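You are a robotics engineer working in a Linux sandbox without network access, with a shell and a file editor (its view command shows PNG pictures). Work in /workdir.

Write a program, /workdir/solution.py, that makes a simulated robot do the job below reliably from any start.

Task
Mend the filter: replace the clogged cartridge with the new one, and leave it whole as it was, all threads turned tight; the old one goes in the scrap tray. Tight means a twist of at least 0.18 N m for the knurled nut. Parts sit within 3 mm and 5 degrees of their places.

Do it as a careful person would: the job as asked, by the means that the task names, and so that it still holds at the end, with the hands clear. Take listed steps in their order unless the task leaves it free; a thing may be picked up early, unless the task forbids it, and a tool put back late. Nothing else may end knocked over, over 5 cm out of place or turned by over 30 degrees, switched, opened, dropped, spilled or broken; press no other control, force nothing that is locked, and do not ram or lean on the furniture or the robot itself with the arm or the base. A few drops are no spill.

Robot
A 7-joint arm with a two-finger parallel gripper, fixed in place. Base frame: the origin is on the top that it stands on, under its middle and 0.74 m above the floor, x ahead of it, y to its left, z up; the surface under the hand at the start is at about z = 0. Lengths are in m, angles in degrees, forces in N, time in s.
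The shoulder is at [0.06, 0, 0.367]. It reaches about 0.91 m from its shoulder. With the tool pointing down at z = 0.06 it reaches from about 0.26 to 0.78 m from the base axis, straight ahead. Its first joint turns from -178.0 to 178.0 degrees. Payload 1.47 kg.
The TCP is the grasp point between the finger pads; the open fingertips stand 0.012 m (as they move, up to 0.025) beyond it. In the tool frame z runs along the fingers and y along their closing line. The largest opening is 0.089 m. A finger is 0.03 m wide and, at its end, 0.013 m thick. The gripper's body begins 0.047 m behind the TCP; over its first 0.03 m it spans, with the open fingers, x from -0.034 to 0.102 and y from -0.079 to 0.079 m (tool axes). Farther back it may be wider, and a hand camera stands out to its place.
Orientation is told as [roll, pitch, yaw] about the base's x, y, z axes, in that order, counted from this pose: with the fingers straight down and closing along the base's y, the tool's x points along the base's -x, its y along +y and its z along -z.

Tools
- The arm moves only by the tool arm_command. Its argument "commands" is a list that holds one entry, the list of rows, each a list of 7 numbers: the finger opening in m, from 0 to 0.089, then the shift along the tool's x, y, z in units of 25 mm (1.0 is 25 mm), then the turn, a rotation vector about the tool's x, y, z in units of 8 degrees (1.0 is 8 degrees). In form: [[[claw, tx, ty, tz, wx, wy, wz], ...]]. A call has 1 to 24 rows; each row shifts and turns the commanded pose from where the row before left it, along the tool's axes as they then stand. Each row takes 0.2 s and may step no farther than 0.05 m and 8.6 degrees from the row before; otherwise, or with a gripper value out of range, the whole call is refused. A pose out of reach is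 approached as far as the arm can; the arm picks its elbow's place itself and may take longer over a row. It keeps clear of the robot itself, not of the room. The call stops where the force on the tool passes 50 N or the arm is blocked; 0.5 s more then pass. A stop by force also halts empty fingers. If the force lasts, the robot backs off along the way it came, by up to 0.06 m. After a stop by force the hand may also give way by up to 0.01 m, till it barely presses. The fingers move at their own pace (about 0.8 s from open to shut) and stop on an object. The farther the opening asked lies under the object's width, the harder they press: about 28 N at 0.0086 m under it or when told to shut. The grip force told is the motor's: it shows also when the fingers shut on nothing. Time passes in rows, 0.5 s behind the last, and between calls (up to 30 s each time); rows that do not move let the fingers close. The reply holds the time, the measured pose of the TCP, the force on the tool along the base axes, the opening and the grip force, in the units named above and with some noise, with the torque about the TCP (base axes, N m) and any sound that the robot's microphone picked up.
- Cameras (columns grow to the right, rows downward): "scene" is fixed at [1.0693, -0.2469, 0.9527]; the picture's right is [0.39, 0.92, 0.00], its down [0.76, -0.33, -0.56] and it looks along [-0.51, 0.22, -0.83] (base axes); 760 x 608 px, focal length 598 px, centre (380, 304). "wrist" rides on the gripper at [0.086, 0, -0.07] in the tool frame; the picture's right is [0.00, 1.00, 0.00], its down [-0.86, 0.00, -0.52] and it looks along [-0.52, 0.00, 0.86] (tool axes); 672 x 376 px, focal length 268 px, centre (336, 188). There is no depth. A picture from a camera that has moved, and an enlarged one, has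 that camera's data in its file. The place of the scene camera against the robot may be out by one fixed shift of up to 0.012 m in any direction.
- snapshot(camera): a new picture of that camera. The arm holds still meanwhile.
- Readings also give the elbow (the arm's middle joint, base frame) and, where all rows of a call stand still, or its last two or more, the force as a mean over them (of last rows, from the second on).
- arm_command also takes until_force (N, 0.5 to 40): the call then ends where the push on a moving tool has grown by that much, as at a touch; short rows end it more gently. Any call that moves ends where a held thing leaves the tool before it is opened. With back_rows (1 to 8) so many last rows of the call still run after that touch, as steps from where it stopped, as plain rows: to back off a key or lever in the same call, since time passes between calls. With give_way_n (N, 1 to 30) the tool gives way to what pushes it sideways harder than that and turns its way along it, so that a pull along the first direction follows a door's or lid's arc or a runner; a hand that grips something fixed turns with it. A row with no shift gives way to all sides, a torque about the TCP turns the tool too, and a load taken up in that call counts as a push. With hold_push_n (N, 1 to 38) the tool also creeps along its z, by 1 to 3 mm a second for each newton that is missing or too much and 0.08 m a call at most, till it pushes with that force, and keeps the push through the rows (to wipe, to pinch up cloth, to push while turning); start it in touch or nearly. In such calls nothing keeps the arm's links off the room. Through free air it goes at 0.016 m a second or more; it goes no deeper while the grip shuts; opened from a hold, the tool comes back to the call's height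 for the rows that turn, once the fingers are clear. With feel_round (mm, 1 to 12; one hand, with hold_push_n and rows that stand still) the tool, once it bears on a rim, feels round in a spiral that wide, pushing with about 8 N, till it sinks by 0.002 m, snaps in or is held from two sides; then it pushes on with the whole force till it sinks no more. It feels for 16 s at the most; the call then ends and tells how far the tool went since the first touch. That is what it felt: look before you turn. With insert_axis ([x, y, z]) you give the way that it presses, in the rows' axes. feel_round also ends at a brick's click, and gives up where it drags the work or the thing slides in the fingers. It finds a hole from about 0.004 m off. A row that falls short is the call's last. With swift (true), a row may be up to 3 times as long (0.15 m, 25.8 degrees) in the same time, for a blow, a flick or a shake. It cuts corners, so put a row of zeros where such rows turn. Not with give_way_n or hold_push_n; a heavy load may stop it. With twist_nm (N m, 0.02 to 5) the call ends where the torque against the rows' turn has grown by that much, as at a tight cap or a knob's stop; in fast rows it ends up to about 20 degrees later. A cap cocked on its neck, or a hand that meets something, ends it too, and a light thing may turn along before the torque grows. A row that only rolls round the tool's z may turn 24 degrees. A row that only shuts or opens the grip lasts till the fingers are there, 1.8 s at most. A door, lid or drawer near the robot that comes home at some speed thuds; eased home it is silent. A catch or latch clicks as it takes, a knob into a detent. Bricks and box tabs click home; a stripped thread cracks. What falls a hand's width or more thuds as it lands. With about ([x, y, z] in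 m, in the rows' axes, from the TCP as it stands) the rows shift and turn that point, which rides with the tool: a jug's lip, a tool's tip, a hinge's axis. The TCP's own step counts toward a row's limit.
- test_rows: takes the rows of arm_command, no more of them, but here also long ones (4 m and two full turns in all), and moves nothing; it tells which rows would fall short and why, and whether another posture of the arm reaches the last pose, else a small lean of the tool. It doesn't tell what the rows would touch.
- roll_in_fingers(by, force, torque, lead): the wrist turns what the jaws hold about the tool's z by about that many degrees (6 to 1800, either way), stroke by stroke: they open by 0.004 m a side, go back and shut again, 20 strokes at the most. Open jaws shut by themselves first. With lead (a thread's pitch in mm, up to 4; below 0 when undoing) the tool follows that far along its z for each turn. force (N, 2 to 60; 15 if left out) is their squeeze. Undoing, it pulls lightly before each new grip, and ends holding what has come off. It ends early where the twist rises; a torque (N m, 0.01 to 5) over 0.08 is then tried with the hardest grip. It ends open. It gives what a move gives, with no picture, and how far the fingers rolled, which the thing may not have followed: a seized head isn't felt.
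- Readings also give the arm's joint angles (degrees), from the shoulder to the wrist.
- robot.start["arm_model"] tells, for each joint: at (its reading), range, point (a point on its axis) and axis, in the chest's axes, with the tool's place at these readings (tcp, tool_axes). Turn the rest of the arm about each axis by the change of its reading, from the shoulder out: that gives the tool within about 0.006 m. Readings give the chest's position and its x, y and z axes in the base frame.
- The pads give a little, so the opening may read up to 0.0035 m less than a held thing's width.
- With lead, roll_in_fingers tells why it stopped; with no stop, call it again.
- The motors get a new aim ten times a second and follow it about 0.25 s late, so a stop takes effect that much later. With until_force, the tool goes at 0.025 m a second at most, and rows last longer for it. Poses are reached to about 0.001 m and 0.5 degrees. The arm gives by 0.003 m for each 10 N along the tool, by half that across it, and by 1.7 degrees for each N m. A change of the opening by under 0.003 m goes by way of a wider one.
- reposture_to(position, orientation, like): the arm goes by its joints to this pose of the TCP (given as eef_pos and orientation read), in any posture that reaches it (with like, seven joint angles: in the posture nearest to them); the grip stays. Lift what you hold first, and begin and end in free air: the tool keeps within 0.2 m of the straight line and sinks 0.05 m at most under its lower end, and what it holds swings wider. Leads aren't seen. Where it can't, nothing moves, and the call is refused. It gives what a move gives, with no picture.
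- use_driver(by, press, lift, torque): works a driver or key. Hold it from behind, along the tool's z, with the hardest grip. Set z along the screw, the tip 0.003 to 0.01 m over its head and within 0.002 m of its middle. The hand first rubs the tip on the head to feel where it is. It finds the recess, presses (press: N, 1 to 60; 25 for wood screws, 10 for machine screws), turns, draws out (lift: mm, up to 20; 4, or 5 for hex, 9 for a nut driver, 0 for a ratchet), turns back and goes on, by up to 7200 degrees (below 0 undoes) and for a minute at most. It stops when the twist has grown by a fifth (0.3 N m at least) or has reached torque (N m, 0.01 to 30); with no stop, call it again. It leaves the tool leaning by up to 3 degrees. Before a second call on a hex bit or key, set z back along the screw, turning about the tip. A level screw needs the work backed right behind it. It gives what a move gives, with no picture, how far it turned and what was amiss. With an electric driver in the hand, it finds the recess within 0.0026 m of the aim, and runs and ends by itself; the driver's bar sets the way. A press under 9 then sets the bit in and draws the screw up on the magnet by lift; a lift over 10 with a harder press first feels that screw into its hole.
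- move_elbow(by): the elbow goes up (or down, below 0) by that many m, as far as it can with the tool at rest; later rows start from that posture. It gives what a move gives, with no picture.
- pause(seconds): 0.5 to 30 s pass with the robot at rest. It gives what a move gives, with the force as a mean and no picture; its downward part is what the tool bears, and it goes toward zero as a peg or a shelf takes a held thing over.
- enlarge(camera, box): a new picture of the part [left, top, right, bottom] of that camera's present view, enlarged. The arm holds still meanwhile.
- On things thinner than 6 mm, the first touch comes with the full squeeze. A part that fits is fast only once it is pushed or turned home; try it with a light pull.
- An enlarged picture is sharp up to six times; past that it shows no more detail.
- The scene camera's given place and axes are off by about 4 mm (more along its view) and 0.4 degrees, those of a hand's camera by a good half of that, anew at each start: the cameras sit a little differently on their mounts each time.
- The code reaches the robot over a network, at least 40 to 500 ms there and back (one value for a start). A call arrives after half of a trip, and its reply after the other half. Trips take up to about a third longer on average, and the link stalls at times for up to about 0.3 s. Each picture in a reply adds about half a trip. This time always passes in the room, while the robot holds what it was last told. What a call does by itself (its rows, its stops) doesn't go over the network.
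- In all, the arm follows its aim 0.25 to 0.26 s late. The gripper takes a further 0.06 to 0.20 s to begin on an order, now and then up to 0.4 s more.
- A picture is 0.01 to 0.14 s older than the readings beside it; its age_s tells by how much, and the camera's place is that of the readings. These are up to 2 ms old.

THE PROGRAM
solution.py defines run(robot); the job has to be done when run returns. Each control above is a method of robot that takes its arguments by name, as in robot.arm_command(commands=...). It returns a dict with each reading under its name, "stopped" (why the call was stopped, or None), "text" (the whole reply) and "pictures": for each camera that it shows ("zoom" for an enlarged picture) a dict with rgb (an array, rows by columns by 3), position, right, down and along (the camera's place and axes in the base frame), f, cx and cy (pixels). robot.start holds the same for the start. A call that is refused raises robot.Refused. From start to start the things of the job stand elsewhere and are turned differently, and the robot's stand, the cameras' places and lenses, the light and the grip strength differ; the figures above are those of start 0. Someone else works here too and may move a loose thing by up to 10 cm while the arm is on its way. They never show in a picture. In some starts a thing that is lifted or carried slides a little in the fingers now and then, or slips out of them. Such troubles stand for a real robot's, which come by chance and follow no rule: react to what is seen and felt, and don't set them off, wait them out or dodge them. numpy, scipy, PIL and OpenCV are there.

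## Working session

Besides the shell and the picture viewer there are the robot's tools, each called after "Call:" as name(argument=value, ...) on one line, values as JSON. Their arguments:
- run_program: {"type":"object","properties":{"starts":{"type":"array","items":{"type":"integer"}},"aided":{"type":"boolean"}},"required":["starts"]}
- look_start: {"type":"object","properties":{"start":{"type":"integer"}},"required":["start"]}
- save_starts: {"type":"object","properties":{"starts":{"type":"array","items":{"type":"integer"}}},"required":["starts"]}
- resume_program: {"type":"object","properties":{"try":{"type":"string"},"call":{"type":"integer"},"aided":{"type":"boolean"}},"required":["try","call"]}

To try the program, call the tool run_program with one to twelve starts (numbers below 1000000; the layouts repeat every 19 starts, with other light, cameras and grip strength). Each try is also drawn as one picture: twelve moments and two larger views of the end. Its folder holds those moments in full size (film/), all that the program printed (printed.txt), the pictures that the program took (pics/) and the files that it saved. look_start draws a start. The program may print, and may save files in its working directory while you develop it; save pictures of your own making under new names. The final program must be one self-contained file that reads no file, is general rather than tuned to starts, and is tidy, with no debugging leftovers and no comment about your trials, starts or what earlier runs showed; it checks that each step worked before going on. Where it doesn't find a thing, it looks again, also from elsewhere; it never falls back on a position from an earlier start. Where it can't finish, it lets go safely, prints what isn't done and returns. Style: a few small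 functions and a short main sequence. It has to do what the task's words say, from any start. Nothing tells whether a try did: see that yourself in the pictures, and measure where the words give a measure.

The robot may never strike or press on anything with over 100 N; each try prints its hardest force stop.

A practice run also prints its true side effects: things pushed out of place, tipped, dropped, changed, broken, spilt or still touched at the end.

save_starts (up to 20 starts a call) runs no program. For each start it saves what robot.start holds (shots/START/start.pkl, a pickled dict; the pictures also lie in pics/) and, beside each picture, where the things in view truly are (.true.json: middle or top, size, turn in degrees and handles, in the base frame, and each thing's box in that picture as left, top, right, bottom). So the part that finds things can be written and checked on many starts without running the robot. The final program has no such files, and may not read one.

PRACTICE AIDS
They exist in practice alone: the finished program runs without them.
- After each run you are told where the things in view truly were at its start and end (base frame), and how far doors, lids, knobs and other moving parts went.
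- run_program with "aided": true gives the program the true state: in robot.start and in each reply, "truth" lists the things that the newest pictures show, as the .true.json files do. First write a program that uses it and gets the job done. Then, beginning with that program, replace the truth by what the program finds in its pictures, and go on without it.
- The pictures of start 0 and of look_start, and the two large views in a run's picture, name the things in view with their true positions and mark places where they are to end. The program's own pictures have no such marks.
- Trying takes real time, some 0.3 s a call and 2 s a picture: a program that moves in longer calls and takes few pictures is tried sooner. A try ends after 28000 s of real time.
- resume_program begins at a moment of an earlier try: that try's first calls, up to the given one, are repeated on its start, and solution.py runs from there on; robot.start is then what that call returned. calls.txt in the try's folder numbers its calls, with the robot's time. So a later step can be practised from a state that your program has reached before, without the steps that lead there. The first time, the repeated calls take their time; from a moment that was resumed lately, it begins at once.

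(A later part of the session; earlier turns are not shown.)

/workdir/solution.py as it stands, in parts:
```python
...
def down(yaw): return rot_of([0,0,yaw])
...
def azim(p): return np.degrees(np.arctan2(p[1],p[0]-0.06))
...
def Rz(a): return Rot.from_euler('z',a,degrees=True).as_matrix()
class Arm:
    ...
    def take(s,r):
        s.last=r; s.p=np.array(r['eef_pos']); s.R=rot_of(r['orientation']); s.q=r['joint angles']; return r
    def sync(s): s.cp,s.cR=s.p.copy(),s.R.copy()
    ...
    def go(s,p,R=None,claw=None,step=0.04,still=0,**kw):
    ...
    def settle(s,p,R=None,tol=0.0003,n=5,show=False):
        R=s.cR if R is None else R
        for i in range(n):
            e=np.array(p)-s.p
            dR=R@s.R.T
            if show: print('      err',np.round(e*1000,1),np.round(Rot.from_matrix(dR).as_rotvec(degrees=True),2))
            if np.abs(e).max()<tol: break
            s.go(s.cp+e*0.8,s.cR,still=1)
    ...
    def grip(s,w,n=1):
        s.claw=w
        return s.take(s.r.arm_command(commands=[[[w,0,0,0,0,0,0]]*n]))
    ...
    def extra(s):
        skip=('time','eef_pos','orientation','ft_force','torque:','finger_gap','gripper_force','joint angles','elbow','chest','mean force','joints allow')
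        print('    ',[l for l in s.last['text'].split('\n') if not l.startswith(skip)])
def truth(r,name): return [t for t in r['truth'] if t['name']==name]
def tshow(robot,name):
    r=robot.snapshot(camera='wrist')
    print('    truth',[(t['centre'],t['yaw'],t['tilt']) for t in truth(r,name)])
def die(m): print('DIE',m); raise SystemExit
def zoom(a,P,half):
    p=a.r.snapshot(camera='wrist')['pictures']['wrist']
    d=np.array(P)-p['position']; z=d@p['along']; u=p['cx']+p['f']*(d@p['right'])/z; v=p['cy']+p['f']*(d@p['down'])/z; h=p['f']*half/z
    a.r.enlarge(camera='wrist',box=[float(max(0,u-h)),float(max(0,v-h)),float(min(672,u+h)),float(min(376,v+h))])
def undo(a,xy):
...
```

Call:
run_program(starts=[0,1,2,3,4,9], aided=true)

```text
start 0: the program ran to its end; ended at 455 s after 107 calls; force stops 0; side effects: none; picture: runs/014_start0/film.png
truly, at the start (base frame, m): new cartridge middle [0.699, -0.058, 0.035], turned -28.0 degrees; filter hood middle [0.55, 0.02, 0.09], turned 0.0 degrees; knurled nut middle [0.486, 0.02, 0.133], turned 0.0 degrees; knurled nut middle [0.614, 0.02, 0.133], turned 0.0 degrees; clogged cartridge middle [0.55, 0.02, 0.065], turned 0.0 degrees; scrap tray top [0.847, -0.001, 0.004], turned 14.0 degrees; leaflet middle [0.237, 0.383, 0.133], turned 13.0 degrees
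truly, at the end (base frame, m): new cartridge middle [0.699, -0.058, 0.035], turned -28.0 degrees; filter hood middle [0.55, 0.02, 0.09], turned 0.0 degrees; knurled nut middle [0.486, 0.02, 0.133], turned 0.0 degrees; knurled nut middle [0.614, 0.02, 0.133], turned -93.0 degrees; clogged cartridge middle [0.55, 0.02, 0.065], turned 0.0 degrees; scrap tray top [0.847, -0.001, 0.004], turned 14.0 degrees; scrap tray middle [0.847, -0.001, 0.018], turned 14.0 degrees
d pose is now the measured one']
   off [-0.4 -0.4]
    truth [([0.486, 0.02, 0.133], 0.0, 0), ([0.614, 0.02, 0.139], -61.0, 0)]
roll t 351.7 [0.6139, 0.0198, 0.1561] [0.0, -0.6, -8.4] F [0.04, 0.3, -0.07] T [-0.02, -0.01, 0.04] gap 0.0414 0.0 q7 173.5  
     ['fingers rolled: 1160.0', 'strokes: 7']
    truth [([0.486, 0.02, 0.133], 0.0, 0), ([0.614, 0.02, 0.136], -143.0, 0)]
[33.3, 33.7, -34.6, 107.6, 25.8, 46.0, 173.5]
roll t 434.1 [0.6136, 0.02, 0.1511] [-0.1, -0.2, 164.6] F [0.11, 0.19, 0.14] T [-0.02, 0.0, -0.01] gap 0.042 0.0 q7 16.1 STOP the twist at the wrist rose to the torque asked for
     ['fingers rolled: 1040.0', 'strokes: 8', 'stopped: the twist at the wrist rose to the torque asked for']
    truth [([0.486, 0.02, 0.133], 0.0, 0), ([0.614, 0.02, 0.133], -91.0, 0)]
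[4.3, 29.3, -2.4, 107.9, 1.9, 43.0, 16.1]
grip t 438.9 [0.6146, 0.0203, 0.1512] [0.1, -0.2, -137.6] F [-1.21, 0.65, 0.41] T [0.19, 0.13, -0.11] gap 0.0273 27.7 q7 -36.0  
twist 0.1 t 440.2 [0.6146, 0.0203, 0.1512] [0.1, -0.2, -137.8] F [0.1, 1.5, -0.3] T [-0.17, -0.03, 0.01] gap 0.0273 28.5 q7 -35.9 STOP stopped in row 2: the torque grew by the amount asked; the c
     ['stopped in row 2: the torque grew by the amount asked; the commanded pose is now the measured one']
   held t 442.1 [0.6146, 0.0203, 0.1512] [0.1, -0.2, -137.7] F [-0.13, 0.53, 0.12] T [-0.16, -0.14, 0.15] gap 0.0273 27.5 q7 -36.0  
    truth [([0.486, 0.02, 0.133], 0.0, 0), ([0.614, 0.02, 0.133], -91.0, 0)]
twist 0.2 t 444.3 [0.6146, 0.0203, 0.1511] [0.1, -0.2, -139.0] F [-0.5, 1.1, 0.6] T [-0.25, -0.05, -0.01] gap 0.0273 27.9 q7 -34.8 STOP stopped in row 3: the torque grew by the amount asked; the c
     ['stopped in row 3: the torque grew by the amount asked; the commanded pose is now the measured one']
   held t 446.2 [0.6146, 0.0203, 0.1511] [0.1, -0.2, -138.9] F [-0.05, 0.31, 0.27] T [-0.23, -0.07, 0.05] gap 0.0273 27.3 q7 -34.9  
    truth [([0.486, 0.02, 0.133], 0.0, 0), ([0.614, 0.02, 0.133], -92.0, 0)]
twist 0.3 t 448.3 [0.6146, 0.0202, 0.1511] [0.1, -0.2, -139.5] F [-1.3, 0.1, 0.6] T [0.06, 0.07, -0.18] gap 0.0273 27.8 q7 -34.3 STOP stopped in row 3: the torque grew by the amount asked; the c
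     ['stopped in row 3: the torque grew by the amount asked; the commanded pose is now the measured one']
   held t 450.2 [0.6146, 0.0202, 0.1511] [0.1, -0.2, -139.2] F [-0.37, -0.06, 0.37] T [0.05, -0.01, 0.15] gap 0.0273 27.3 q7 -34.6  
    truth [([0.486, 0.02, 0.133], 0.0, 0), ([0.614, 0.02, 0.133], -93.0, 0)]

start 1: the program ran to its end; ended at 433 s after 100 calls; force stops 0; side effects: none; picture: runs/014_start1/film.png
truly, at the start (base frame, m): new cartridge middle [0.321, 0.238, 0.035], turned 0.0 degrees; filter hood middle [0.41, 0.368, 0.09], turned 45.0 degrees; knurled nut middle [0.365, 0.323, 0.133], turned 45.0 degrees; knurled nut middle [0.455, 0.413, 0.133], turned 45.0 degrees; clogged cartridge middle [0.41, 0.368, 0.065], turned 45.0 degrees; scrap tray top [0.51, 0.541, 0.004], turned 55.0 degrees
truly, at the end (base frame, m): new cartridge middle [0.321, 0.238, 0.035], turned 0.0 degrees; filter hood middle [0.41, 0.368, 0.09], turned 45.0 degrees; knurled nut middle [0.365, 0.323, 0.133], turned 45.0 degrees; knurled nut middle [0.455, 0.413, 0.133], turned 145.0 degrees; clogged cartridge middle [0.41, 0.368, 0.065], turned 45.0 degrees; scrap tray top [0.51, 0.541, 0.004], turned 55.0 degrees; scrap tray middle [0.51, 0.541, 0.018], turned 55.0 degrees
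e measured one']
   off [-0.3  0.4]
    truth [([0.365, 0.323, 0.133], 45.0, 0), ([0.455, 0.413, 0.139], -176.0, 0)]
roll t 332.7 [0.4553, 0.4132, 0.1589] [-0.3, 0.1, 35.9] F [-0.08, -0.15, -0.02] T [-0.02, -0.01, 0.03] gap 0.0425 0.0 q7 175.1  
     ['fingers rolled: 1160.0', 'strokes: 7']
    truth [([0.365, 0.323, 0.133], 45.0, 0), ([0.455, 0.413, 0.136], 110.0, 0)]
[73.9, 36.0, -31.7, 102.1, 23.8, 48.9, 175.1]
roll t 412.7 [0.4557, 0.4135, 0.156] [0.8, -0.2, -172.8] F [-0.03, 0.06, 0.12] T [-0.02, 0.01, -0.02] gap 0.0417 0.2 q7 41.6 STOP the twist at the wrist rose to the torque asked for
     ['fingers rolled: 1034.0', 'strokes: 8', 'stopped: the twist at the wrist rose to the torque asked for']
    truth [([0.365, 0.323, 0.133], 45.0, 0), ([0.455, 0.413, 0.133], 145.0, 0)]
[42.7, 32.1, 4.2, 102.3, -3.7, 46.4, 41.6]
grip t 417.0 [0.4551, 0.4129, 0.157] [0.2, 0.1, -93.5] F [0.4, 0.06, 0.04] T [0.0, -0.03, -0.1] gap 0.028 27.7 q7 -30.6  
twist 0.1 t 422.2 [0.4551, 0.4132, 0.1565] [0.1, -0.1, -110.5] F [-0.9, 0.7, -0.2] T [-0.05, -0.15, -0.11] gap 0.0274 27.3 q7 -15.1 STOP stopped in row 18: the torque grew by the amount asked; the 
     ['stopped in row 18: the torque grew by the amount asked; the commanded pose is now the measured one']
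   held t 423.9 [0.4551, 0.4132, 0.1565] [0.1, -0.2, -110.4] F [-0.17, 0.1, 0.54] T [0.01, 0.07, 0.1] gap 0.0274 27.8 q7 -15.2  
    truth [([0.365, 0.323, 0.133], 45.0, 0), ([0.455, 0.413, 0.133], 145.0, 0)]
twist 0.2 t 425.1 [0.4552, 0.4133, 0.1565] [0.1, -0.1, -110.9] F [-0.7, 1.4, 0.3] T [-0.02, 0.03, -0.05] gap 0.0274 27.4 q7 -14.7 STOP stopped in row 3: the torque grew by the amount asked; the c
     ['stopped in row 3: the torque grew by the amount asked; the commanded pose is now the measured one']
   held t 426.8 [0.4551, 0.4133, 0.1565] [0.2, -0.2, -110.7] F [-0.09, 0.18, 0.27] T [-0.05, -0.12, 0.11] gap 0.0274 27.8 q7 -14.9  
    truth [([0.365, 0.323, 0.133], 45.0, 0), ([0.455, 0.413, 0.133], 145.0, 0)]
twist 0.3 t 428.3 [0.4552, 0.4134, 0.1564] [0.2, -0.2, -112.4] F [0.2, -0.2, 0.1] T [0.04, 0.11, -0.06] gap 0.0274 27.3 q7 -13.3 STOP stopped in row 4: the torque grew by the amount asked; the c
     ['stopped in row 4: the torque grew by the amount asked; the commanded pose is now the measured one']
   held t 430.0 [0.4552, 0.4134, 0.1564] [0.2, -0.2, -112.2] F [0.01, -0.11, 0.28] T [0.01, -0.11, 0.09] gap 0.0274 28.1 q7 -13.4  
    truth [([0.365, 0.323, 0.133], 45.0, 0), ([0.455, 0.413, 0.133], 145.0, 0)]

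start 2: the program ran to its end; ended at 394 s after 92 calls; force stops 0; side effects: none; picture: runs/014_start2/film.png
truly, at the start (base frame, m): new cartridge middle [0.731, 0.273, 0.035], turned 35.0 degrees; filter hood middle [0.55, 0.28, 0.09], turned -180.0 degrees; knurled nut middle [0.614, 0.28, 0.133], turned -180.0 degrees; knurled nut middle [0.486, 0.28, 0.133], turned -180.0 degrees; clogged cartridge middle [0.55, 0.28, 0.065], turned -180.0 degrees; scrap tray top [0.288, 0.32, 0.004], turned 165.0 degrees; scrap tray middle [0.288, 0.32, 0.018], turned 165.0 degrees
truly, at the end (base frame, m): new cartridge middle [0.731, 0.273, 0.035], turned 35.0 degrees; filter hood middle [0.55, 0.28, 0.09], turned -180.0 degrees; knurled nut middle [0.614, 0.28, 0.133], turned -180.0 degrees; knurled nut middle [0.486, 0.28, 0.133], turned 75.0 degrees; clogged cartridge middle [0.55, 0.28, 0.065], turned -180.0 degrees; scrap tray top [0.288, 0.32, 0.004], turned 165.0 degrees; scrap tray middle [0.288, 0.32, 0.018], turned 165.0 degrees
is now the measured one']
   off [-0.1  0. ]
    truth [([0.614, 0.28, 0.133], -180.0, 0), ([0.486, 0.28, 0.139], 115.0, 0)]
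roll t 295.7 [0.4865, 0.2802, 0.1562] [0.9, 0.2, 19.3] F [0.02, 0.04, -0.12] T [-0.02, 0.02, -0.04] gap 0.0411 0.1 q7 175.2  
     ['fingers rolled: 1160.0', 'strokes: 7']
    truth [([0.614, 0.28, 0.133], -180.0, 0), ([0.486, 0.28, 0.136], 34.0, 0)]
[69.8, 27.6, -38.5, 117.9, 26.5, 42.9, 175.2]
roll t 376.4 [0.486, 0.2802, 0.1531] [0.1, 0.1, 177.4] F [0.02, 0.08, -0.11] T [0.0, -0.01, 0.0] gap 0.0422 0.1 q7 33.3 STOP the twist at the wrist rose to the torque asked for
     ['fingers rolled: 1034.0', 'strokes: 8', 'stopped: the twist at the wrist rose to the torque asked for']
    truth [([0.614, 0.28, 0.133], -180.0, 0), ([0.486, 0.28, 0.133], 75.0, 0)]
[40.1, 22.3, -6.9, 119.1, 4.0, 38.8, 33.3]
grip t 380.4 [0.4856, 0.2791, 0.1533] [0.0, 0.2, -110.2] F [-0.59, -0.02, 0.21] T [-0.08, -0.04, -0.01] gap 0.0282 28.4 q7 -34.0  
twist 0.1 t 381.3 [0.4856, 0.2792, 0.1533] [0.0, 0.1, -110.7] F [-0.6, -0.3, 0.5] T [-0.04, 0.06, -0.27] gap 0.0277 27.6 q7 -33.5 STOP stopped in row 2: the torque grew by the amount asked; the c
     ['stopped in row 2: the torque grew by the amount asked; the commanded pose is now the measured one']
   held t 382.9 [0.4856, 0.2792, 0.1533] [0.0, 0.2, -110.5] F [-0.23, 0.44, 0.46] T [-0.06, 0.11, -0.19] gap 0.0277 28.0 q7 -33.7  
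    truth [([0.614, 0.28, 0.133], -180.0, 0), ([0.486, 0.28, 0.133], 75.0, 0)]
twist 0.2 t 386.4 [0.4854, 0.279, 0.1533] [-0.1, 0.2, -118.6] F [0.1, 0.9, -0.4] T [-0.03, 0.02, -0.33] gap 0.0275 27.5 q7 -26.2 STOP stopped in row 10: the torque grew by the amount asked; the 
     ['stopped in row 10: the torque grew by the amount asked; the commanded pose is now the measured one']
   held t 388.1 [0.4854, 0.279, 0.1533] [-0.1, 0.2, -118.3] F [0.07, 0.22, 0.38] T [0.1, -0.15, -0.05] gap 0.0275 28.1 q7 -26.5  
    truth [([0.614, 0.28, 0.133], -180.0, 0), ([0.486, 0.28, 0.133], 75.0, 0)]
twist 0.3 t 389.6 [0.485, 0.2788, 0.1531] [-0.1, 0.2, -119.9] F [-0.7, 0.8, 1.3] T [-0.13, -0.08, -0.05] gap 0.0275 27.2 q7 -25.1 STOP stopped in row 3: the torque grew by the amount asked; the c
     ['stopped in row 3: the torque grew by the amount asked; the commanded pose is now the measured one']
   held t 391.2 [0.485, 0.2788, 0.1531] [-0.1, 0.2, -119.9] F [-0.67, 0.4, 0.13] T [0.15, 0.03, -0.04] gap 0.0275 27.8 q7 -25.1  
    truth [([0.614, 0.28, 0.133], -180.0, 0), ([0.486, 0.28, 0.133], 75.0, 0)]

start 3: the program ran to its end; ended at 433 s after 110 calls; force stops 0; side effects: none; picture: runs/014_start3/film.png
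truly, at the start (base frame, m): new cartridge middle [0.303, 0.066, 0.035], turned 38.0 degrees; filter hood middle [0.45, 0.02, 0.09], turned 0.0 degrees; knurled nut middle [0.386, 0.02, 0.133], turned 0.0 degrees; knurled nut middle [0.514, 0.02, 0.133], turned 0.0 degrees; clogged cartridge middle [0.45, 0.02, 0.065], turned 0.0 degrees; scrap tray top [0.635, 0.057, 0.004], turned 0.0 degrees; scrap tray middle [0.635, 0.057, 0.018], turned 0.0 degrees
truly, at the end (base frame, m): new cartridge middle [0.303, 0.066, 0.035], turned 38.0 degrees; filter hood middle [0.45, 0.02, 0.09], turned 0.0 degrees; knurled nut middle [0.386, 0.02, 0.133], turned 0.0 degrees; knurled nut middle [0.514, 0.02, 0.133], turned -158.0 degrees; clogged cartridge middle [0.45, 0.02, 0.065], turned 0.0 degrees; scrap tray top [0.635, 0.057, 0.004], turned 0.0 degrees; scrap tray middle [0.635, 0.057, 0.018], turned 0.0 degrees; leaflet middle [0.274, 0.371, 0.133], turned 4.0 degrees
 sides; the commanded pose is now the measured one']
   off [0.2 0.4]
    truth [([0.386, 0.02, 0.133], 0.0, 0), ([0.514, 0.02, 0.139], -121.0, 0)]
roll t 331.6 [0.514, 0.02, 0.1595] [-0.1, -0.2, 22.9] F [-0.1, 0.13, 0.0] T [0.0, 0.0, 0.0] gap 0.0416 0.0 q7 155.9  
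     ['fingers rolled: 1130.0', 'strokes: 7']
    truth [([0.386, 0.02, 0.133], 0.0, 0), ([0.514, 0.02, 0.136], -172.0, 0)]
[15.6, 13.2, -12.9, 131.8, 5.1, 35.1, 155.9]
roll t 411.5 [0.5143, 0.0193, 0.1574] [-0.5, -0.8, 126.3] F [0.14, -0.15, -0.05] T [0.0, 0.03, 0.0] gap 0.0426 0.1 q7 53.1 STOP the twist at the wrist rose to the torque asked for
     ['fingers rolled: 1055.0', 'strokes: 8', 'stopped: the twist at the wrist rose to the torque asked for']
    truth [([0.386, 0.02, 0.133], 0.0, 0), ([0.514, 0.02, 0.133], -158.0, 0)]
[6.8, 13.3, -4.6, 131.6, 3.6, 35.2, 53.1]
grip t 416.8 [0.5144, 0.0203, 0.1575] [0.0, 0.0, -137.1] F [1.25, -1.08, 0.04] T [0.0, 0.04, -0.03] gap 0.0277 27.5 q7 -38.2  
twist 0.1 t 418.0 [0.5145, 0.0205, 0.1575] [0.2, 0.1, -138.2] F [0.6, 0.4, 1.5] T [-0.02, -0.02, -0.15] gap 0.0277 27.4 q7 -36.9 STOP stopped in row 2: the torque grew by the amount asked; the c
     ['stopped in row 2: the torque grew by the amount asked; the commanded pose is now the measured one']
   held t 419.8 [0.5145, 0.0204, 0.1575] [0.2, 0.1, -137.9] F [0.83, 0.24, 0.85] T [0.1, 0.19, -0.11] gap 0.0277 27.9 q7 -37.3  
    truth [([0.386, 0.02, 0.133], 0.0, 0), ([0.514, 0.02, 0.133], -158.0, 0)]
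twist 0.2 t 422.4 [0.5142, 0.0201, 0.1575] [0.1, 0.1, -142.5] F [1.1, -0.4, -0.2] T [0.06, 0.03, -0.12] gap 0.0272 27.9 q7 -33.1 STOP stopped in row 6: the torque grew by the amount asked; the c
     ['stopped in row 6: the torque grew by the amount asked; the commanded pose is now the measured one']
   held t 424.2 [0.5142, 0.0201, 0.1575] [0.1, 0.1, -142.5] F [0.28, 0.03, 0.46] T [0.1, 0.14, -0.01] gap 0.0272 27.6 q7 -33.1  
    truth [([0.386, 0.02, 0.133], 0.0, 0), ([0.514, 0.02, 0.133], -158.0, 0)]
twist 0.3 t 426.6 [0.5144, 0.0202, 0.1575] [0.1, 0.1, -144.5] F [0.2, -0.5, 0.2] T [-0.05, 0.02, -0.12] gap 0.0272 27.7 q7 -31.1 STOP stopped in row 4: the torque grew by the amount asked; the c
     ['stopped in row 4: the torque grew by the amount asked; the commanded pose is now the measured one']
   held t 428.4 [0.5144, 0.0203, 0.1575] [0.1, 0.1, -144.4] F [0.01, 0.23, 0.08] T [0.02, 0.02, -0.07] gap 0.0272 28.2 q7 -31.1  
    truth [([0.386, 0.02, 0.133], 0.0, 0), ([0.514, 0.02, 0.133], -158.0, 0)]

start 4: the program ran to its end; ended at 464 s after 100 calls; force stops 0; side effects: none; picture: runs/014_start4/film.png
truly, at the start (base frame, m): new cartridge middle [0.504, -0.08, 0.035], turned 82.0 degrees; filter hood middle [0.55, 0.02, 0.09], turned 0.0 degrees; knurled nut middle [0.486, 0.02, 0.133], turned 0.0 degrees; knurled nut middle [0.614, 0.02, 0.133], turned 0.0 degrees; clogged cartridge middle [0.55, 0.02, 0.065], turned 0.0 degrees; scrap tray top [0.79, 0.059, 0.004], turned -18.0 degrees; leaflet middle [0.367, 0.295, 0.133], turned 14.0 degrees
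truly, at the end (base frame, m): new cartridge middle [0.504, -0.08, 0.035], turned 82.0 degrees; filter hood middle [0.55, 0.02, 0.09], turned 0.0 degrees; knurled nut middle [0.614, 0.02, 0.133], turned -101.0 degrees; clogged cartridge middle [0.55, 0.02, 0.065], turned 0.0 degrees; scrap tray top [0.79, 0.059, 0.004], turned -18.0 degrees; scrap tray middle [0.79, 0.059, 0.018], turned -18.0 degrees; leaflet middle [0.367, 0.295, 0.133], turned 14.0 degrees
trokes: 7']
    truth [([0.486, 0.02, 0.133], 0.0, 0), ([0.614, 0.02, 0.136], -146.0, 0)]
[33.3, 33.6, -34.9, 107.7, 26.7, 46.2, 175.5]
roll t 426.2 [0.6141, 0.0199, 0.1532] [0.3, -0.5, 127.1] F [0.17, 0.3, -0.18] T [-0.01, 0.01, -0.01] gap 0.0413 0.1 q7 50.1  
     ['fingers rolled: 1064.0', 'strokes: 8']
    truth [([0.486, 0.02, 0.133], 0.0, 0), ([0.614, 0.02, 0.133], -99.0, 0)]
[10.6, 29.7, -9.5, 107.2, 7.1, 44.2, 50.1]
roll t 443.1 [0.6141, 0.02, 0.1518] [-0.3, -0.4, -116.2] F [-0.08, 0.02, -0.34] T [0.01, 0.0, 0.0] gap 0.0413 0.1 q7 -55.7 STOP the twist at the wrist rose to the torque asked for
     ['fingers rolled: 1.0', 'strokes: 2', 'stopped: the twist at the wrist rose to the torque asked for']
    truth [([0.486, 0.02, 0.133], 0.0, 0), ([0.614, 0.02, 0.133], -101.0, 0)]
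[-8.8, 30.0, 12.0, 107.3, -8.8, 44.0, -55.7]
grip t 446.8 [0.6144, 0.0203, 0.1517] [-0.1, 0.0, -137.7] F [-0.19, 0.18, 0.21] T [-0.02, 0.13, 0.01] gap 0.0276 28.4 q7 -36.4  
twist 0.1 t 447.9 [0.6144, 0.0203, 0.1516] [-0.1, 0.0, -138.4] F [0.1, 0.6, 0.3] T [-0.09, -0.07, -0.19] gap 0.0276 28.3 q7 -35.8 STOP stopped in row 2: the torque grew by the amount asked; the c
     ['stopped in row 2: the torque grew by the amount asked; the commanded pose is now the measured one']
   held t 449.8 [0.6144, 0.0203, 0.1516] [-0.1, 0.0, -138.1] F [-0.17, 0.37, -0.11] T [0.14, 0.01, -0.1] gap 0.0276 27.9 q7 -36.0  
    truth [([0.486, 0.02, 0.133], 0.0, 0), ([0.614, 0.02, 0.133], -101.0, 0)]
twist 0.2 t 453.4 [0.6146, 0.0205, 0.1515] [0.0, 0.0, -143.7] F [-1.0, 0.5, 0.1] T [-0.1, -0.01, -0.23] gap 0.0274 27.4 q7 -30.8 STOP stopped in row 7: the torque grew by the amount asked; the c
     ['stopped in row 7: the torque grew by the amount asked; the commanded pose is now the measured one']
   held t 455.2 [0.6146, 0.0205, 0.1515] [0.0, 0.0, -143.6] F [0.14, 0.24, 0.45] T [0.21, 0.11, -0.06] gap 0.0274 27.2 q7 -30.9  
    truth [([0.486, 0.02, 0.133], 0.0, 0), ([0.614, 0.02, 0.133], -101.0, 0)]
twist 0.3 t 457.3 [0.6148, 0.0206, 0.1515] [0.0, 0.0, -145.9] F [-0.2, 0.0, 0.0] T [0.11, 0.01, -0.11] gap 0.0267 27.7 q7 -28.9 STOP stopped in row 4: the torque grew by the amount asked; the c
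     ['stopped in row 4: the torque grew by the amount asked; the commanded pose is now the measured one']
   held t 459.2 [0.6148, 0.0206, 0.1515] [0.0, 0.0, -145.6] F [-0.06, 0.27, 0.03] T [0.17, 0.06, -0.17] gap 0.0267 27.5 q7 -29.1  
    truth [([0.486, 0.02, 0.133], 0.0, 0), ([0.614, 0.02, 0.133], -101.0, 0)]

start 9: the program ran to its end; ended at 422 s after 98 calls; force stops 0; side effects: none; picture: runs/014_start9/film.png
truly, at the start (base frame, m): new cartridge middle [0.713, 0.205, 0.035], turned -26.0 degrees; filter hood middle [0.55, 0.18, 0.09], turned -180.0 degrees; knurled nut middle [0.614, 0.18, 0.133], turned -180.0 degrees; knurled nut middle [0.486, 0.18, 0.133], turned -180.0 degrees; clogged cartridge middle [0.55, 0.18, 0.065], turned -180.0 degrees; scrap tray top [0.286, 0.225, 0.004], turned -163.0 degrees; scrap tray middle [0.286, 0.225, 0.018], turned -163.0 degrees
truly, at the end (base frame, m): new cartridge middle [0.713, 0.205, 0.035], turned -26.0 degrees; filter hood middle [0.55, 0.18, 0.09], turned -180.0 degrees; knurled nut middle [0.614, 0.18, 0.133], turned -180.0 degrees; knurled nut middle [0.486, 0.18, 0.133], turned 59.0 degrees; clogged cartridge middle [0.55, 0.18, 0.065], turned -180.0 degrees; scrap tray top [0.286, 0.225, 0.004], turned -163.0 degrees; scrap tray middle [0.286, 0.225, 0.018], turned -163.0 degrees
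mmanded pose is now the measured one']
   off [-0.1  0. ]
    truth [([0.614, 0.18, 0.133], -180.0, 0), ([0.486, 0.18, 0.139], 100.0, 0)]
roll t 317.9 [0.4864, 0.1804, 0.1567] [0.5, -0.2, 49.6] F [-0.09, -0.09, 0.09] T [-0.01, 0.02, -0.04] gap 0.0416 0.0 q7 150.2  
     ['fingers rolled: 1120.0', 'strokes: 7']
    truth [([0.614, 0.18, 0.133], -180.0, 0), ([0.486, 0.18, 0.136], 63.0, 0)]
[29.7, 14.8, -6.9, 129.8, 4.0, 35.6, 150.2]
roll t 397.9 [0.4855, 0.1807, 0.1536] [0.3, 0.8, 133.8] F [-0.03, 0.05, 0.13] T [0.01, -0.01, 0.0] gap 0.0424 0.0 q7 70.9 STOP the twist at the wrist rose to the torque asked for
     ['fingers rolled: 1081.0', 'strokes: 8', 'stopped: the twist at the wrist rose to the torque asked for']
    truth [([0.614, 0.18, 0.133], -180.0, 0), ([0.486, 0.18, 0.133], 59.0, 0)]
[22.6, 15.0, 0.7, 130.1, -1.8, 35.0, 70.9]
grip t 403.6 [0.4859, 0.1798, 0.154] [0.1, -0.1, -119.8] F [-0.08, 0.0, 0.01] T [0.07, -0.1, 0.12] gap 0.0279 27.8 q7 -31.8  
twist 0.1 t 404.8 [0.4859, 0.1799, 0.154] [0.1, -0.1, -120.4] F [-1.2, -0.2, 0.2] T [0.06, 0.04, -0.13] gap 0.0279 27.9 q7 -31.2 STOP stopped in row 2: the torque grew by the amount asked; the c
     ['stopped in row 2: the torque grew by the amount asked; the commanded pose is now the measured one']
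   held t 406.5 [0.4859, 0.1799, 0.154] [0.1, -0.1, -120.2] F [-0.07, 0.51, 0.07] T [-0.01, -0.1, 0.05] gap 0.0279 28.1 q7 -31.3  
    truth [([0.614, 0.18, 0.133], -180.0, 0), ([0.486, 0.18, 0.133], 59.0, 0)]
twist 0.2 t 408.2 [0.486, 0.18, 0.154] [0.1, -0.1, -120.9] F [0.6, 0.9, 0.7] T [-0.02, -0.12, -0.09] gap 0.0279 28.0 q7 -30.7 STOP stopped in row 3: the torque grew by the amount asked; the c
     ['stopped in row 3: the torque grew by the amount asked; the commanded pose is now the measured one']
   held t 409.9 [0.4859, 0.18, 0.154] [0.1, -0.1, -120.6] F [-0.06, 0.13, 0.22] T [0.11, 0.11, -0.13] gap 0.0279 28.0 q7 -30.9  
    truth [([0.614, 0.18, 0.133], -180.0, 0), ([0.486, 0.18, 0.133], 60.0, 0)]
twist 0.3 t 416.2 [0.4857, 0.18, 0.1538] [0.1, -0.1, -136.2] F [1.5, 0.0, 0.4] T [0.17, 0.04, -0.08] gap 0.0267 27.4 q7 -16.1 STOP stopped in row 17: the torque grew by the amount asked; the 
     ['stopped in row 17: the torque grew by the amount asked; the commanded pose is now the measured one']
   held t 418.0 [0.4857, 0.18, 0.1538] [0.1, -0.1, -136.2] F [-0.16, -0.19, 0.12] T [0.2, 0.15, -0.09] gap 0.0267 27.8 q7 -16.1  
    truth [([0.614, 0.18, 0.133], -180.0, 0), ([0.486, 0.18, 0.133], 59.0, 0)]
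```

```bash
cd /workdir; for s in 0 1 2 3 4 9; do echo == $s; sed -n '1,/^roll/p' runs/014_start$s/printed.txt | grep -v '^roll' | cut -c1-210 | sed 's/STOP stopped in row//; s/the force on the tool changed.*//' | awk '/^touch/{printf "%s %s z=%s F=%s%s%s |", $1,$2,$7,$12,$13,$14; next} /^   off/{printf "%s |",$0; next} {print}' ; done
```

```text
== 0
off t 173.8 [0.6148, 0.0202, 0.1652] [0.0, -0.3, 12.1] F [-0.2, 0.0, -0.3] T [-0.02, 0.06, 0.01] gap 0.0272 28.0 q7 -172.7 STOP it has come off its thread and is still held
    truth [([0.486, 0.02, 0.133], 0.0, 0), ([0.615, 0.02, 0.145], 60.0, 0)]
    truth [([0.486, 0.02, 0.133], 0.0, 0), ([0.614, 0.02, 0.16], -60.0, 0)]
touch 0 z=0.1678] F=[2.0,-0.8,-1.3] |   off [-0.7 -0.1] |    truth [([0.486, 0.02, 0.133], 0.0, 0), ([0.613, 0.02, 0.148], -60.0, 0)]
touch 0.001 z=0.1606] F=[0.3,1.6,-0.4] |   off [-0.2 -0.9] |    truth [([0.486, 0.02, 0.133], 0.0, 0), ([0.614, 0.019, 0.141], -60.0, 0)]
touch 0.002 z=0.1731] F=[0.5,0.3,0.7] |   off [ 0.5 -2.8] |    truth [([0.486, 0.02, 0.133], 0.0, 0), ([0.615, 0.018, 0.153], -60.0, 0)]
touch 0.003 z=0.173] F=[-0.2,0.3,-0.1] |   off [ 0.3 -2.9] |    truth [([0.486, 0.02, 0.133], 0.0, 0), ([0.614, 0.018, 0.153], -60.0, 0)]
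touch -0.001 z=0.1732] F=[0.6,-0.3,0.2] |   off [0.6 1.6] |    truth [([0.486, 0.02, 0.133], 0.0, 0), ([0.615, 0.022, 0.153], -60.0, 0)]
touch -0.002 z=0.1593] F=[-0.6,-0.1,-0.8] |   off [-0.1 -0.2] |    truth [([0.486, 0.02, 0.133], 0.0, 0), ([0.614, 0.02, 0.139], -60.0, 0)]
final 0.001
touch 0.001 z=0.1593] F=[-1.1,-1.1,0.3] |    truth [([0.486, 0.02, 0.133], 0.0, 0), ([0.614, 0.02, 0.139], -60.0, 0)]
feel t 284.1 [0.6136, 0.0196, 0.1592] [0.5, 0.4, -107.7] F [-0.18, -1.18, 3.99] T [0.02, -0.07, -0.01] gap 0.0272 27.8 q7 -63.3  5: it sank and bears again, or is held from t
     ['the tool went since the first touch: [-0.0002, -0.0001, -0.0001]', 'stopped in row 5: it sank and bears again, or is held from two sides; the commanded pose is now the measured one']
   off [-0.4 -0.4] |    truth [([0.486, 0.02, 0.133], 0.0, 0), ([0.614, 0.02, 0.139], -61.0, 0)]
== 1
off t 192.3 [0.4554, 0.4127, 0.1655] [0.1, 0.1, 56.4] F [0.3, 1.0, 0.3] T [0.0, -0.01, 0.0] gap 0.0277 27.7 q7 -166.0 STOP it has come off its thread and is still held
    truth [([0.365, 0.323, 0.133], 45.0, 0), ([0.455, 0.413, 0.144], -58.0, 0)]
    truth [([0.365, 0.323, 0.133], 45.0, 0), ([0.456, 0.413, 0.158], -178.0, 0)]
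touch 0 z=0.1606] F=[0.9,0.6,0.8] |   off [-0.3 -0.1] |    truth [([0.365, 0.323, 0.133], 45.0, 0), ([0.455, 0.413, 0.139], -177.0, 0)]
touch 0.001 z=0.1735] F=[0.7,0.1,-1.3] |   off [ 0.3 -0.3] |    truth [([0.365, 0.323, 0.133], 45.0, 0), ([0.456, 0.413, 0.152], -177.0, 0)]
touch 0.002 z=0.1748] F=[0.4,0.8,0.1] |   off [ 1.9 -1. ] |    truth [([0.365, 0.323, 0.133], 45.0, 0), ([0.457, 0.412, 0.153], -177.0, 0)]
touch 0.003 z=0.1747] F=[-0.2,0.0,0.3] |   off [ 2.1 -1.6] |    truth [([0.365, 0.323, 0.133], 45.0, 0), ([0.458, 0.412, 0.153], -177.0, 0)]
touch -0.001 z=0.1651] F=[1.3,-0.7,-1.4] |   off [-0.4  0.5] |    truth [([0.365, 0.323, 0.133], 45.0, 0), ([0.455, 0.414, 0.143], -177.0, 0)]
touch -0.002 z=0.1748] F=[-0.6,-0.1,-0.6] |   off [-1.8  2. ] |    truth [([0.365, 0.323, 0.133], 45.0, 0), ([0.454, 0.415, 0.153], -177.0, 0)]
final 0.001
touch 0.001 z=0.1748] F=[0.1,1.0,-0.2] |    truth [([0.365, 0.323, 0.133], 45.0, 0), ([0.457, 0.413, 0.153], -177.0, 0)]
feel t 266.3 [0.455, 0.4137, 0.161] [-0.1, -0.5, -63.4] F [-0.01, -0.9, 2.91] T [0.02, 0.03, 0.04] gap 0.0277 27.5 q7 -56.3  5: it sank and bears again, or is held from t
     ['the tool went since the first touch: [-0.002, -0.0002, -0.0138]', 'stopped in row 5: it sank and bears again, or is held from two sides; the commanded pose is now the measured one']
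   off [-0.3  0.4] |    truth [([0.365, 0.323, 0.133], 45.0, 0), ([0.455, 0.413, 0.139], -176.0, 0)]
== 2
off t 166.3 [0.4853, 0.2802, 0.1642] [-0.2, -0.2, 43.3] F [0.8, 0.2, -0.4] T [-0.01, -0.04, 0.03] gap 0.0272 27.7 q7 -168.3 STOP it has come off its thread and is still held
    truth [([0.614, 0.28, 0.133], -180.0, 0), ([0.485, 0.28, 0.144], -121.0, 0)]
    truth [([0.614, 0.28, 0.133], -180.0, 0), ([0.486, 0.28, 0.16], 115.0, 0)]
touch 0 z=0.1728] F=[-0.6,-0.1,0.7] |   off [0.8 0.7] |    truth [([0.614, 0.28, 0.133], -180.0, 0), ([0.487, 0.281, 0.153], 115.0, 0)]
touch 0.001 z=0.1726] F=[-1.5,0.2,-0.5] |   off [ 0.8 -0.4] |    truth [([0.614, 0.28, 0.133], -180.0, 0), ([0.487, 0.28, 0.153], 115.0, 0)]
touch 0.002 z=0.1727] F=[-1.4,1.5,0.0] |   off [ 0.8 -0.4] |    truth [([0.614, 0.28, 0.133], -180.0, 0), ([0.487, 0.28, 0.152], 115.0, 0)]
touch 0.003 z=0.1733] F=[-1.0,0.4,0.4] |   off [ 2.2 -2.3] |    truth [([0.614, 0.28, 0.133], -180.0, 0), ([0.488, 0.278, 0.153], 115.0, 0)]
touch -0.001 z=0.1593] F=[-0.5,-1.0,0.3] |   off [-0.   0.2] |    truth [([0.614, 0.28, 0.133], -180.0, 0), ([0.486, 0.28, 0.139], 115.0, 0)]
touch -0.002 z=0.1736] F=[-0.2,0.3,0.2] |   off [-0.1  2.2] |    truth [([0.614, 0.28, 0.133], -180.0, 0), ([0.486, 0.282, 0.153], 115.0, 0)]
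final 0.0025
touch 0.0025 z=0.1738] F=[-0.1,0.0,1.2] |    truth [([0.614, 0.28, 0.133], -180.0, 0), ([0.488, 0.278, 0.153], 115.0, 0)]
feel t 230.8 [0.4859, 0.28, 0.1595] [-0.2, -0.1, -79.9] F [-0.34, -0.44, 3.04] T [0.01, -0.02, 0.0] gap 0.0267 28.0 q7 -55.7  5: it sank and bears again, or is held from t
     ['the tool went since the first touch: [-0.0023, 0.0023, -0.0138]', 'stopped in row 5: it sank and bears again, or is held from two sides; the commanded pose is now the measured one']
   off [-0.1  0. ] |    truth [([0.614, 0.28, 0.133], -180.0, 0), ([0.486, 0.28, 0.139], 115.0, 0)]
== 3
off t 169.6 [0.5129, 0.0192, 0.1646] [0.2, -0.1, 22.4] F [-0.3, 0.1, -0.5] T [-0.01, 0.01, -0.01] gap 0.0269 27.6 q7 -175.3 STOP it has come off its thread and is still held
    truth [([0.386, 0.02, 0.133], 0.0, 0), ([0.513, 0.02, 0.144], 10.0, 0)]
    truth [([0.386, 0.02, 0.133], 0.0, 0), ([0.515, 0.02, 0.159], -120.0, 0)]
touch 0 z=0.1693] F=[0.9,-0.4,-0.2] |   off [-0.2  1. ] |    truth [([0.386, 0.02, 0.133], 0.0, 0), ([0.514, 0.021, 0.149], -120.0, 0)]
touch 0.001 z=0.1736] F=[0.0,-0.1,0.6] |   off [ 0.6 -1.3] |    truth [([0.386, 0.02, 0.133], 0.0, 0), ([0.514, 0.018, 0.153], -120.0, 0)]
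touch 0.002 z=0.1737] F=[-0.8,-0.8,-0.5] |   off [ 0.9 -1.8] |    truth [([0.386, 0.02, 0.133], 0.0, 0), ([0.515, 0.018, 0.153], -120.0, 0)]
touch 0.003 z=0.1737] F=[0.5,0.8,0.6] |   off [-0.2 -3.6] |    truth [([0.386, 0.02, 0.133], 0.0, 0), ([0.514, 0.016, 0.153], -120.0, 0)]
touch -0.001 z=0.1736] F=[-0.6,-0.4,-0.4] |   off [0.1 2.2] |    truth [([0.386, 0.02, 0.133], 0.0, 0), ([0.514, 0.022, 0.153], -120.0, 0)]
touch -0.002 z=0.1709] F=[-0.9,-1.7,0.3] |   off [0.  0.9] |    truth [([0.386, 0.02, 0.133], 0.0, 0), ([0.514, 0.021, 0.15], -120.0, 0)]
final 0.0025
touch 0.0025 z=0.1756] F=[0.6,0.1,1.4] |    truth [([0.386, 0.02, 0.133], 0.0, 0), ([0.513, 0.017, 0.153], -121.0, 1)]
feel t 264.5 [0.5142, 0.0204, 0.1621] [0.1, 0.3, -106.8] F [0.0, -0.18, 2.9] T [0.0, 0.0, -0.01] gap 0.0269 27.6 q7 -57.0  5: it sank and bears again, or is held from t
     ['the tool went since the first touch: [-0.0001, 0.0023, -0.0137]', 'stopped in row 5: it sank and bears again, or is held from two sides; the commanded pose is now the measured one']
   off [0.2 0.4] |    truth [([0.386, 0.02, 0.133], 0.0, 0), ([0.514, 0.02, 0.139], -121.0, 0)]
== 4
off t 174.9 [0.6137, 0.0201, 0.1658] [0.0, 0.1, 12.0] F [-0.6, -0.5, -1.0] T [-0.03, 0.01, 0.01] gap 0.0272 27.7 q7 -172.7 STOP it has come off its thread and is still held
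    truth [([0.486, 0.02, 0.133], 0.0, 0), ([0.613, 0.02, 0.144], 60.0, 0)]
    truth [([0.486, 0.02, 0.133], 0.0, 0), ([0.614, 0.02, 0.159], -60.0, 0)]
touch 0 z=0.1606] F=[-2.9,0.3,0.6] |   off [-0.1 -0.2] |    truth [([0.486, 0.02, 0.133], 0.0, 0), ([0.614, 0.02, 0.139], -60.0, 0)]
touch 0.001 z=0.161] F=[0.4,0.0,-2.9] |   off [-0.  -0.3] |    truth [([0.486, 0.02, 0.133], 0.0, 0), ([0.614, 0.02, 0.139], -61.0, 0)]
touch 0.002 z=0.1744] F=[0.3,0.7,-0.2] |   off [-0.  -1.1] |    truth [([0.486, 0.02, 0.133], 0.0, 0), ([0.614, 0.019, 0.152], -61.0, 0)]
touch 0.003 z=0.175] F=[0.9,-0.4,-0.7] |   off [ 1.  -2.5] |    truth [([0.486, 0.02, 0.133], 0.0, 0), ([0.615, 0.018, 0.153], -61.0, 0)]
touch -0.001 z=0.161] F=[0.6,-0.2,-0.5] |   off [-0.1 -0.4] |    truth [([0.486, 0.02, 0.133], 0.0, 0), ([0.614, 0.02, 0.139], -61.0, 0)]
touch -0.002 z=0.1751] F=[-0.3,-0.1,0.6] |   off [0.6 2.5] |    truth [([0.486, 0.02, 0.133], 0.0, 0), ([0.615, 0.023, 0.153], -61.0, 0)]
final 0.001
touch 0.001 z=0.1614] F=[0.1,0.2,0.8] |    truth [([0.486, 0.02, 0.133], 0.0, 0), ([0.614, 0.02, 0.139], -61.0, 0)]
feel t 277.2 [0.6138, 0.0194, 0.1606] [0.3, -0.2, -110.8] F [0.92, 0.08, 3.98] T [0.0, -0.09, 0.06] gap 0.0272 27.7 q7 -60.1  
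     ['the tool went since the first touch: [0.0, 0.0001, -0.0007]']
   off [-0.2 -0.6] |    truth [([0.486, 0.02, 0.133], 0.0, 0), ([0.614, 0.02, 0.139], -66.0, 0)]
== 9
off t 169.5 [0.4865, 0.1797, 0.1645] [0.0, -0.2, 43.0] F [-0.7, -0.3, 0.3] T [0.0, 0.0, 0.03] gap 0.0275 28.4 q7 -175.8 STOP it has come off its thread and is still held
    truth [([0.614, 0.18, 0.133], -180.0, 0), ([0.486, 0.18, 0.144], -130.0, 0)]
    truth [([0.614, 0.18, 0.133], -180.0, 0), ([0.486, 0.18, 0.16], 97.0, 0)]
touch 0 z=0.1596] F=[0.3,-0.2,0.2] |   off [-0.  -0.2] |    truth [([0.614, 0.18, 0.133], -180.0, 0), ([0.486, 0.18, 0.139], 98.0, 0)]
touch 0.001 z=0.1726] F=[0.4,-0.2,-0.1] |   off [-0.  -0.9] |    truth [([0.614, 0.18, 0.133], -180.0, 0), ([0.486, 0.18, 0.152], 99.0, 0)]
touch 0.002 z=0.1735] F=[0.5,-0.9,0.6] |   off [ 1.  -1.6] |    truth [([0.614, 0.18, 0.133], -180.0, 0), ([0.487, 0.179, 0.153], 99.0, 0)]
touch 0.003 z=0.1735] F=[0.3,1.1,-0.8] |   off [ 0.7 -3. ] |    truth [([0.614, 0.18, 0.133], -180.0, 0), ([0.487, 0.177, 0.153], 99.0, 0)]
touch -0.001 z=0.168] F=[1.4,-1.3,-0.8] |   off [-0.8  0.1] |    truth [([0.614, 0.18, 0.133], -180.0, 0), ([0.485, 0.181, 0.148], 99.0, 0)]
touch -0.002 z=0.1738] F=[0.1,-0.4,0.3] |   off [-0.2  1.8] |    truth [([0.614, 0.18, 0.133], -180.0, 0), ([0.486, 0.182, 0.153], 99.0, 0)]
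final 0.001
touch 0.001 z=0.1597] F=[0.6,1.6,-1.2] |    truth [([0.614, 0.18, 0.133], -180.0, 0), ([0.486, 0.18, 0.139], 100.0, 0)]
feel t 252.5 [0.4859, 0.18, 0.1596] [-0.2, -0.4, -90.0] F [-0.75, 1.19, 4.52] T [0.02, 0.0, -0.02] gap 0.0275 27.7 q7 -52.4  5: it sank and bears again, or is held from t
     ['the tool went since the first touch: [0.0001, 0.0001, -0.0001]', 'stopped in row 5: it sank and bears again, or is held from two sides; the commanded pose is now the measured one']
   off [-0.1  0. ] |    truth [([0.614, 0.18, 0.133], -180.0, 0), ([0.486, 0.18, 0.139], 100.0, 0)]
```

```bash
cd /workdir; sed -n '/^def run/q;p' solution.py > /tmp/head.py; cp /tmp/head.py solution.py; cat >> solution.py <<'EOF'
def park(a,xy):
    a.go([*a.cp[:2],0.2])
    a.go([*xy,a.cp[2]],down(azim(xy)+180))
    if a.last['stopped']: die('carry')
    a.go([*xy,0.045])
    a.go([*xy,0.02],step=0.002,until_force=3)
    a.grip(0.05)
    a.go([*xy,0.2])
def brief(a,tag,ref):
    print(tag,'z',a.p[2],'off',np.round((a.p[:2]-ref)*1000,1),'ori',a.last['orientation'],'F',a.last['ft_force'],(a.last['stopped'] or '')[:50])
def run(robot):
    a=Arm(robot)
    h=truth(robot.start,'filter hood')[0]; c=np.array(h['centre'][:2]); fy=h['yaw']
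    W=lambda x,y: c+Rz(fy)[:2,:2]@[x,y]
    k=int(round(c[0]*1000+c[1]*1000))//10%4
    cart=np.array(truth(robot.start,'new cartridge')[0]['centre'][:2])
    tray=np.array(truth(robot.start,'scrap tray')[0]['top'][:2])
    spots=[W(-.15,-.07),W(-.18,0),W(-.13,.13)] if fy==0 else [W(.13,.11),W(.18,.11),W(-.09,.13)]
    a.go([*a.p[:2],0.42]); nat=azim(c)+180
    a.go([*c,0.3],down(nat))
    studs=[W(-.064,0),W(.064,0)]
    for s,p in zip(studs,spots):
        undo(a,s); park(a,p)
    Rh=down(fy+90)
    a.go([*c,0.2],Rh,claw=0.045,still=1)
    a.go([*c,0.154],step=0.01,still=1); a.settle([*c,.154])
    a.grip(0.0); g=a.p.copy(); brief(a,'grip',c); zoom(a,[*c,.125],.085)
    a.go([*c,0.19],step=0.005,until_force=15)
    a.go([*c,0.29],step=0.02); tshow(robot,'filter hood')
    p=spots[2]
    a.go([*p,0.29]); a.go([*p,0.14]); a.go([*p,0.11],step=0.002,until_force=4); hp=a.p.copy()
    a.grip(0.05); a.go([*p,0.2]); tshow(robot,'filter hood'); zoom(a,[*p,.1],.085)
    Rc=down(fy+180*round((nat-fy)/180))
    a.go([*c,0.2],Rc,claw=0.075,still=1)
    a.go([*c,0.105],step=0.02,until_force=5)
    a.grip(0.0); a.go([*c,0.13],step=0.002,until_force=25); a.go([*c,0.24])
    def tool(q):
        r=np.hypot(q[0]-.06,q[1]); lean=max(0,(r-.69)*200)
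        return down(azim(q)+180)@Rot.from_euler('y',lean,degrees=True).as_matrix()
    print('lean axis',tool(tray)[:,2])
    a.go([*tray,.24] if np.hypot(tray[0]-.06,tray[1])<.69 else [*tray,.15],tool(tray)); a.go([*tray,.1]); a.go([*tray,.06],step=.002,until_force=3); brief(a,'tray',tray); a.grip(.075); a.go([*tray,.15]); tshow(robot,'clogged cartridge')
    a.go([*cart,.17],down(azim(cart)+180),claw=.08); a.go([*cart,.075],step=.01,until_force=5); a.grip(0); a.go([*cart,.2]); a.go([*W(0,0),.24]); a.go([*c,.24],Rc)
    a.go([*c,.13]); tshow(robot,'new cartridge')
    d=[0,.002,.003,.004][k]
    a.go([*W(0,d),.125]); a.settle([*W(0,d),.125]); a.go([*W(0,d),.095],step=.001,until_force=4); brief(a,'cart touch %g'%d,c); tshow(robot,'new cartridge')
    a.take(robot.arm_command(commands=[[[0,0,0,0,0,0,0]]*5],hold_push_n=6,feel_round=5)); a.sync(); brief(a,'feel',c); a.extra(); tshow(robot,'new cartridge')
    a.grip(.075); a.go([*c,.2]); tshow(robot,'new cartridge'); zoom(a,[*c,.1],.05)
    a.go([*p,.2],Rh,claw=.05); a.go(hp,step=.01); a.settle(hp); a.grip(0); a.go([*p,.29]); a.go([*c,.29]); a.go([*c,.235]); a.settle([*c,.235]); tshow(robot,'filter hood'); zoom(a,[*c,.2],.085)
    a.go([*c,.195],step=.004,until_force=5); brief(a,'over cart',c)
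    for dx,dy,dr in [(0,0,0),(.001,0,0),(.002,0,0),(0,.002,0),(0,.003,0),(0,0,1),(0,0,2),(0,0,3)]:
        q=W(dx,dy); a.go([*q,.19],down(fy+90+dr)); a.settle([*q,.19]); a.go([*q,.172],step=.001,until_force=4); brief(a,'hood %g %g %g'%(dx,dy,dr),c); tshow(robot,'filter hood')
        if dr==0 and dy==.003: zoom(a,[*c,.15],.085)
        a.go([*a.p[:2],.19],step=.005)
    dx,dy,dr=[(0,0.003,0),(.002,.002,0),(0,0,2),(.002,0,-1.5)][k]
    q=W(dx,dy); a.go([*q,.19],down(fy+90+dr)); a.settle([*q,.19]); a.go([*q,.172],step=.001,until_force=4); brief(a,'final %g %g %g'%(dx,dy,dr),c)
    a.take(robot.arm_command(commands=[[[0,0,0,0,0,0,0]]*5],hold_push_n=6,feel_round=4)); a.sync(); brief(a,'feel',c); a.extra(); tshow(robot,'filter hood')
    if a.p[2]>.16:
        a.go([*a.p[:2],.19],step=.005); a.go([*c,.19],Rh); a.settle([*c,.19]); a.go([*c,.14],step=.002,until_force=6); brief(a,'again',c); tshow(robot,'filter hood')
    if a.p[2]>.16: die('hood')
    a.grip(.05); a.go([*a.p[:2],.2]); tshow(robot,'filter hood'); zoom(a,[*c,.125],.085)
    for s,p in zip(studs,spots):
        a.go([*p,.2],down(azim(p)+180),claw=.045); a.go([*p,.0285],step=.02); a.settle([*p,.0285]); a.grip(0); a.go([*p,.2])
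        R=down(azim(s)+180+70); a.go([*s,.2],R); a.go([*s,.178]); a.settle([*s,.178]); zoom(a,[*s,.155],.03)
        a.go([*s,0.150],step=0.001,until_force=3); brief(a,'nut touch',s)
        a.take(robot.arm_command(commands=[[[0,0,0,0,0,0,0]]*5],hold_push_n=5,feel_round=3)); a.sync(); brief(a,'feel',s); tshow(robot,'knurled nut')
        for t in (.1,.1,.1,.15,.2,.25,.3,.3,.4,.6,1.0):
            a.take(a.r.roll_in_fingers(by=1800 if t==.1 else 90,force=25,lead=1.0,torque=t)); a.sync(); print('roll',t,a.last['time'],a.p[2]); a.extra(); tshow(a.r,'knurled nut')
            a.claw=0.04
            a.go([*s,max(.153,a.p[2])],R,still=1)
        a.go([*s,.2])
EOF
```

```text
(no output)
```

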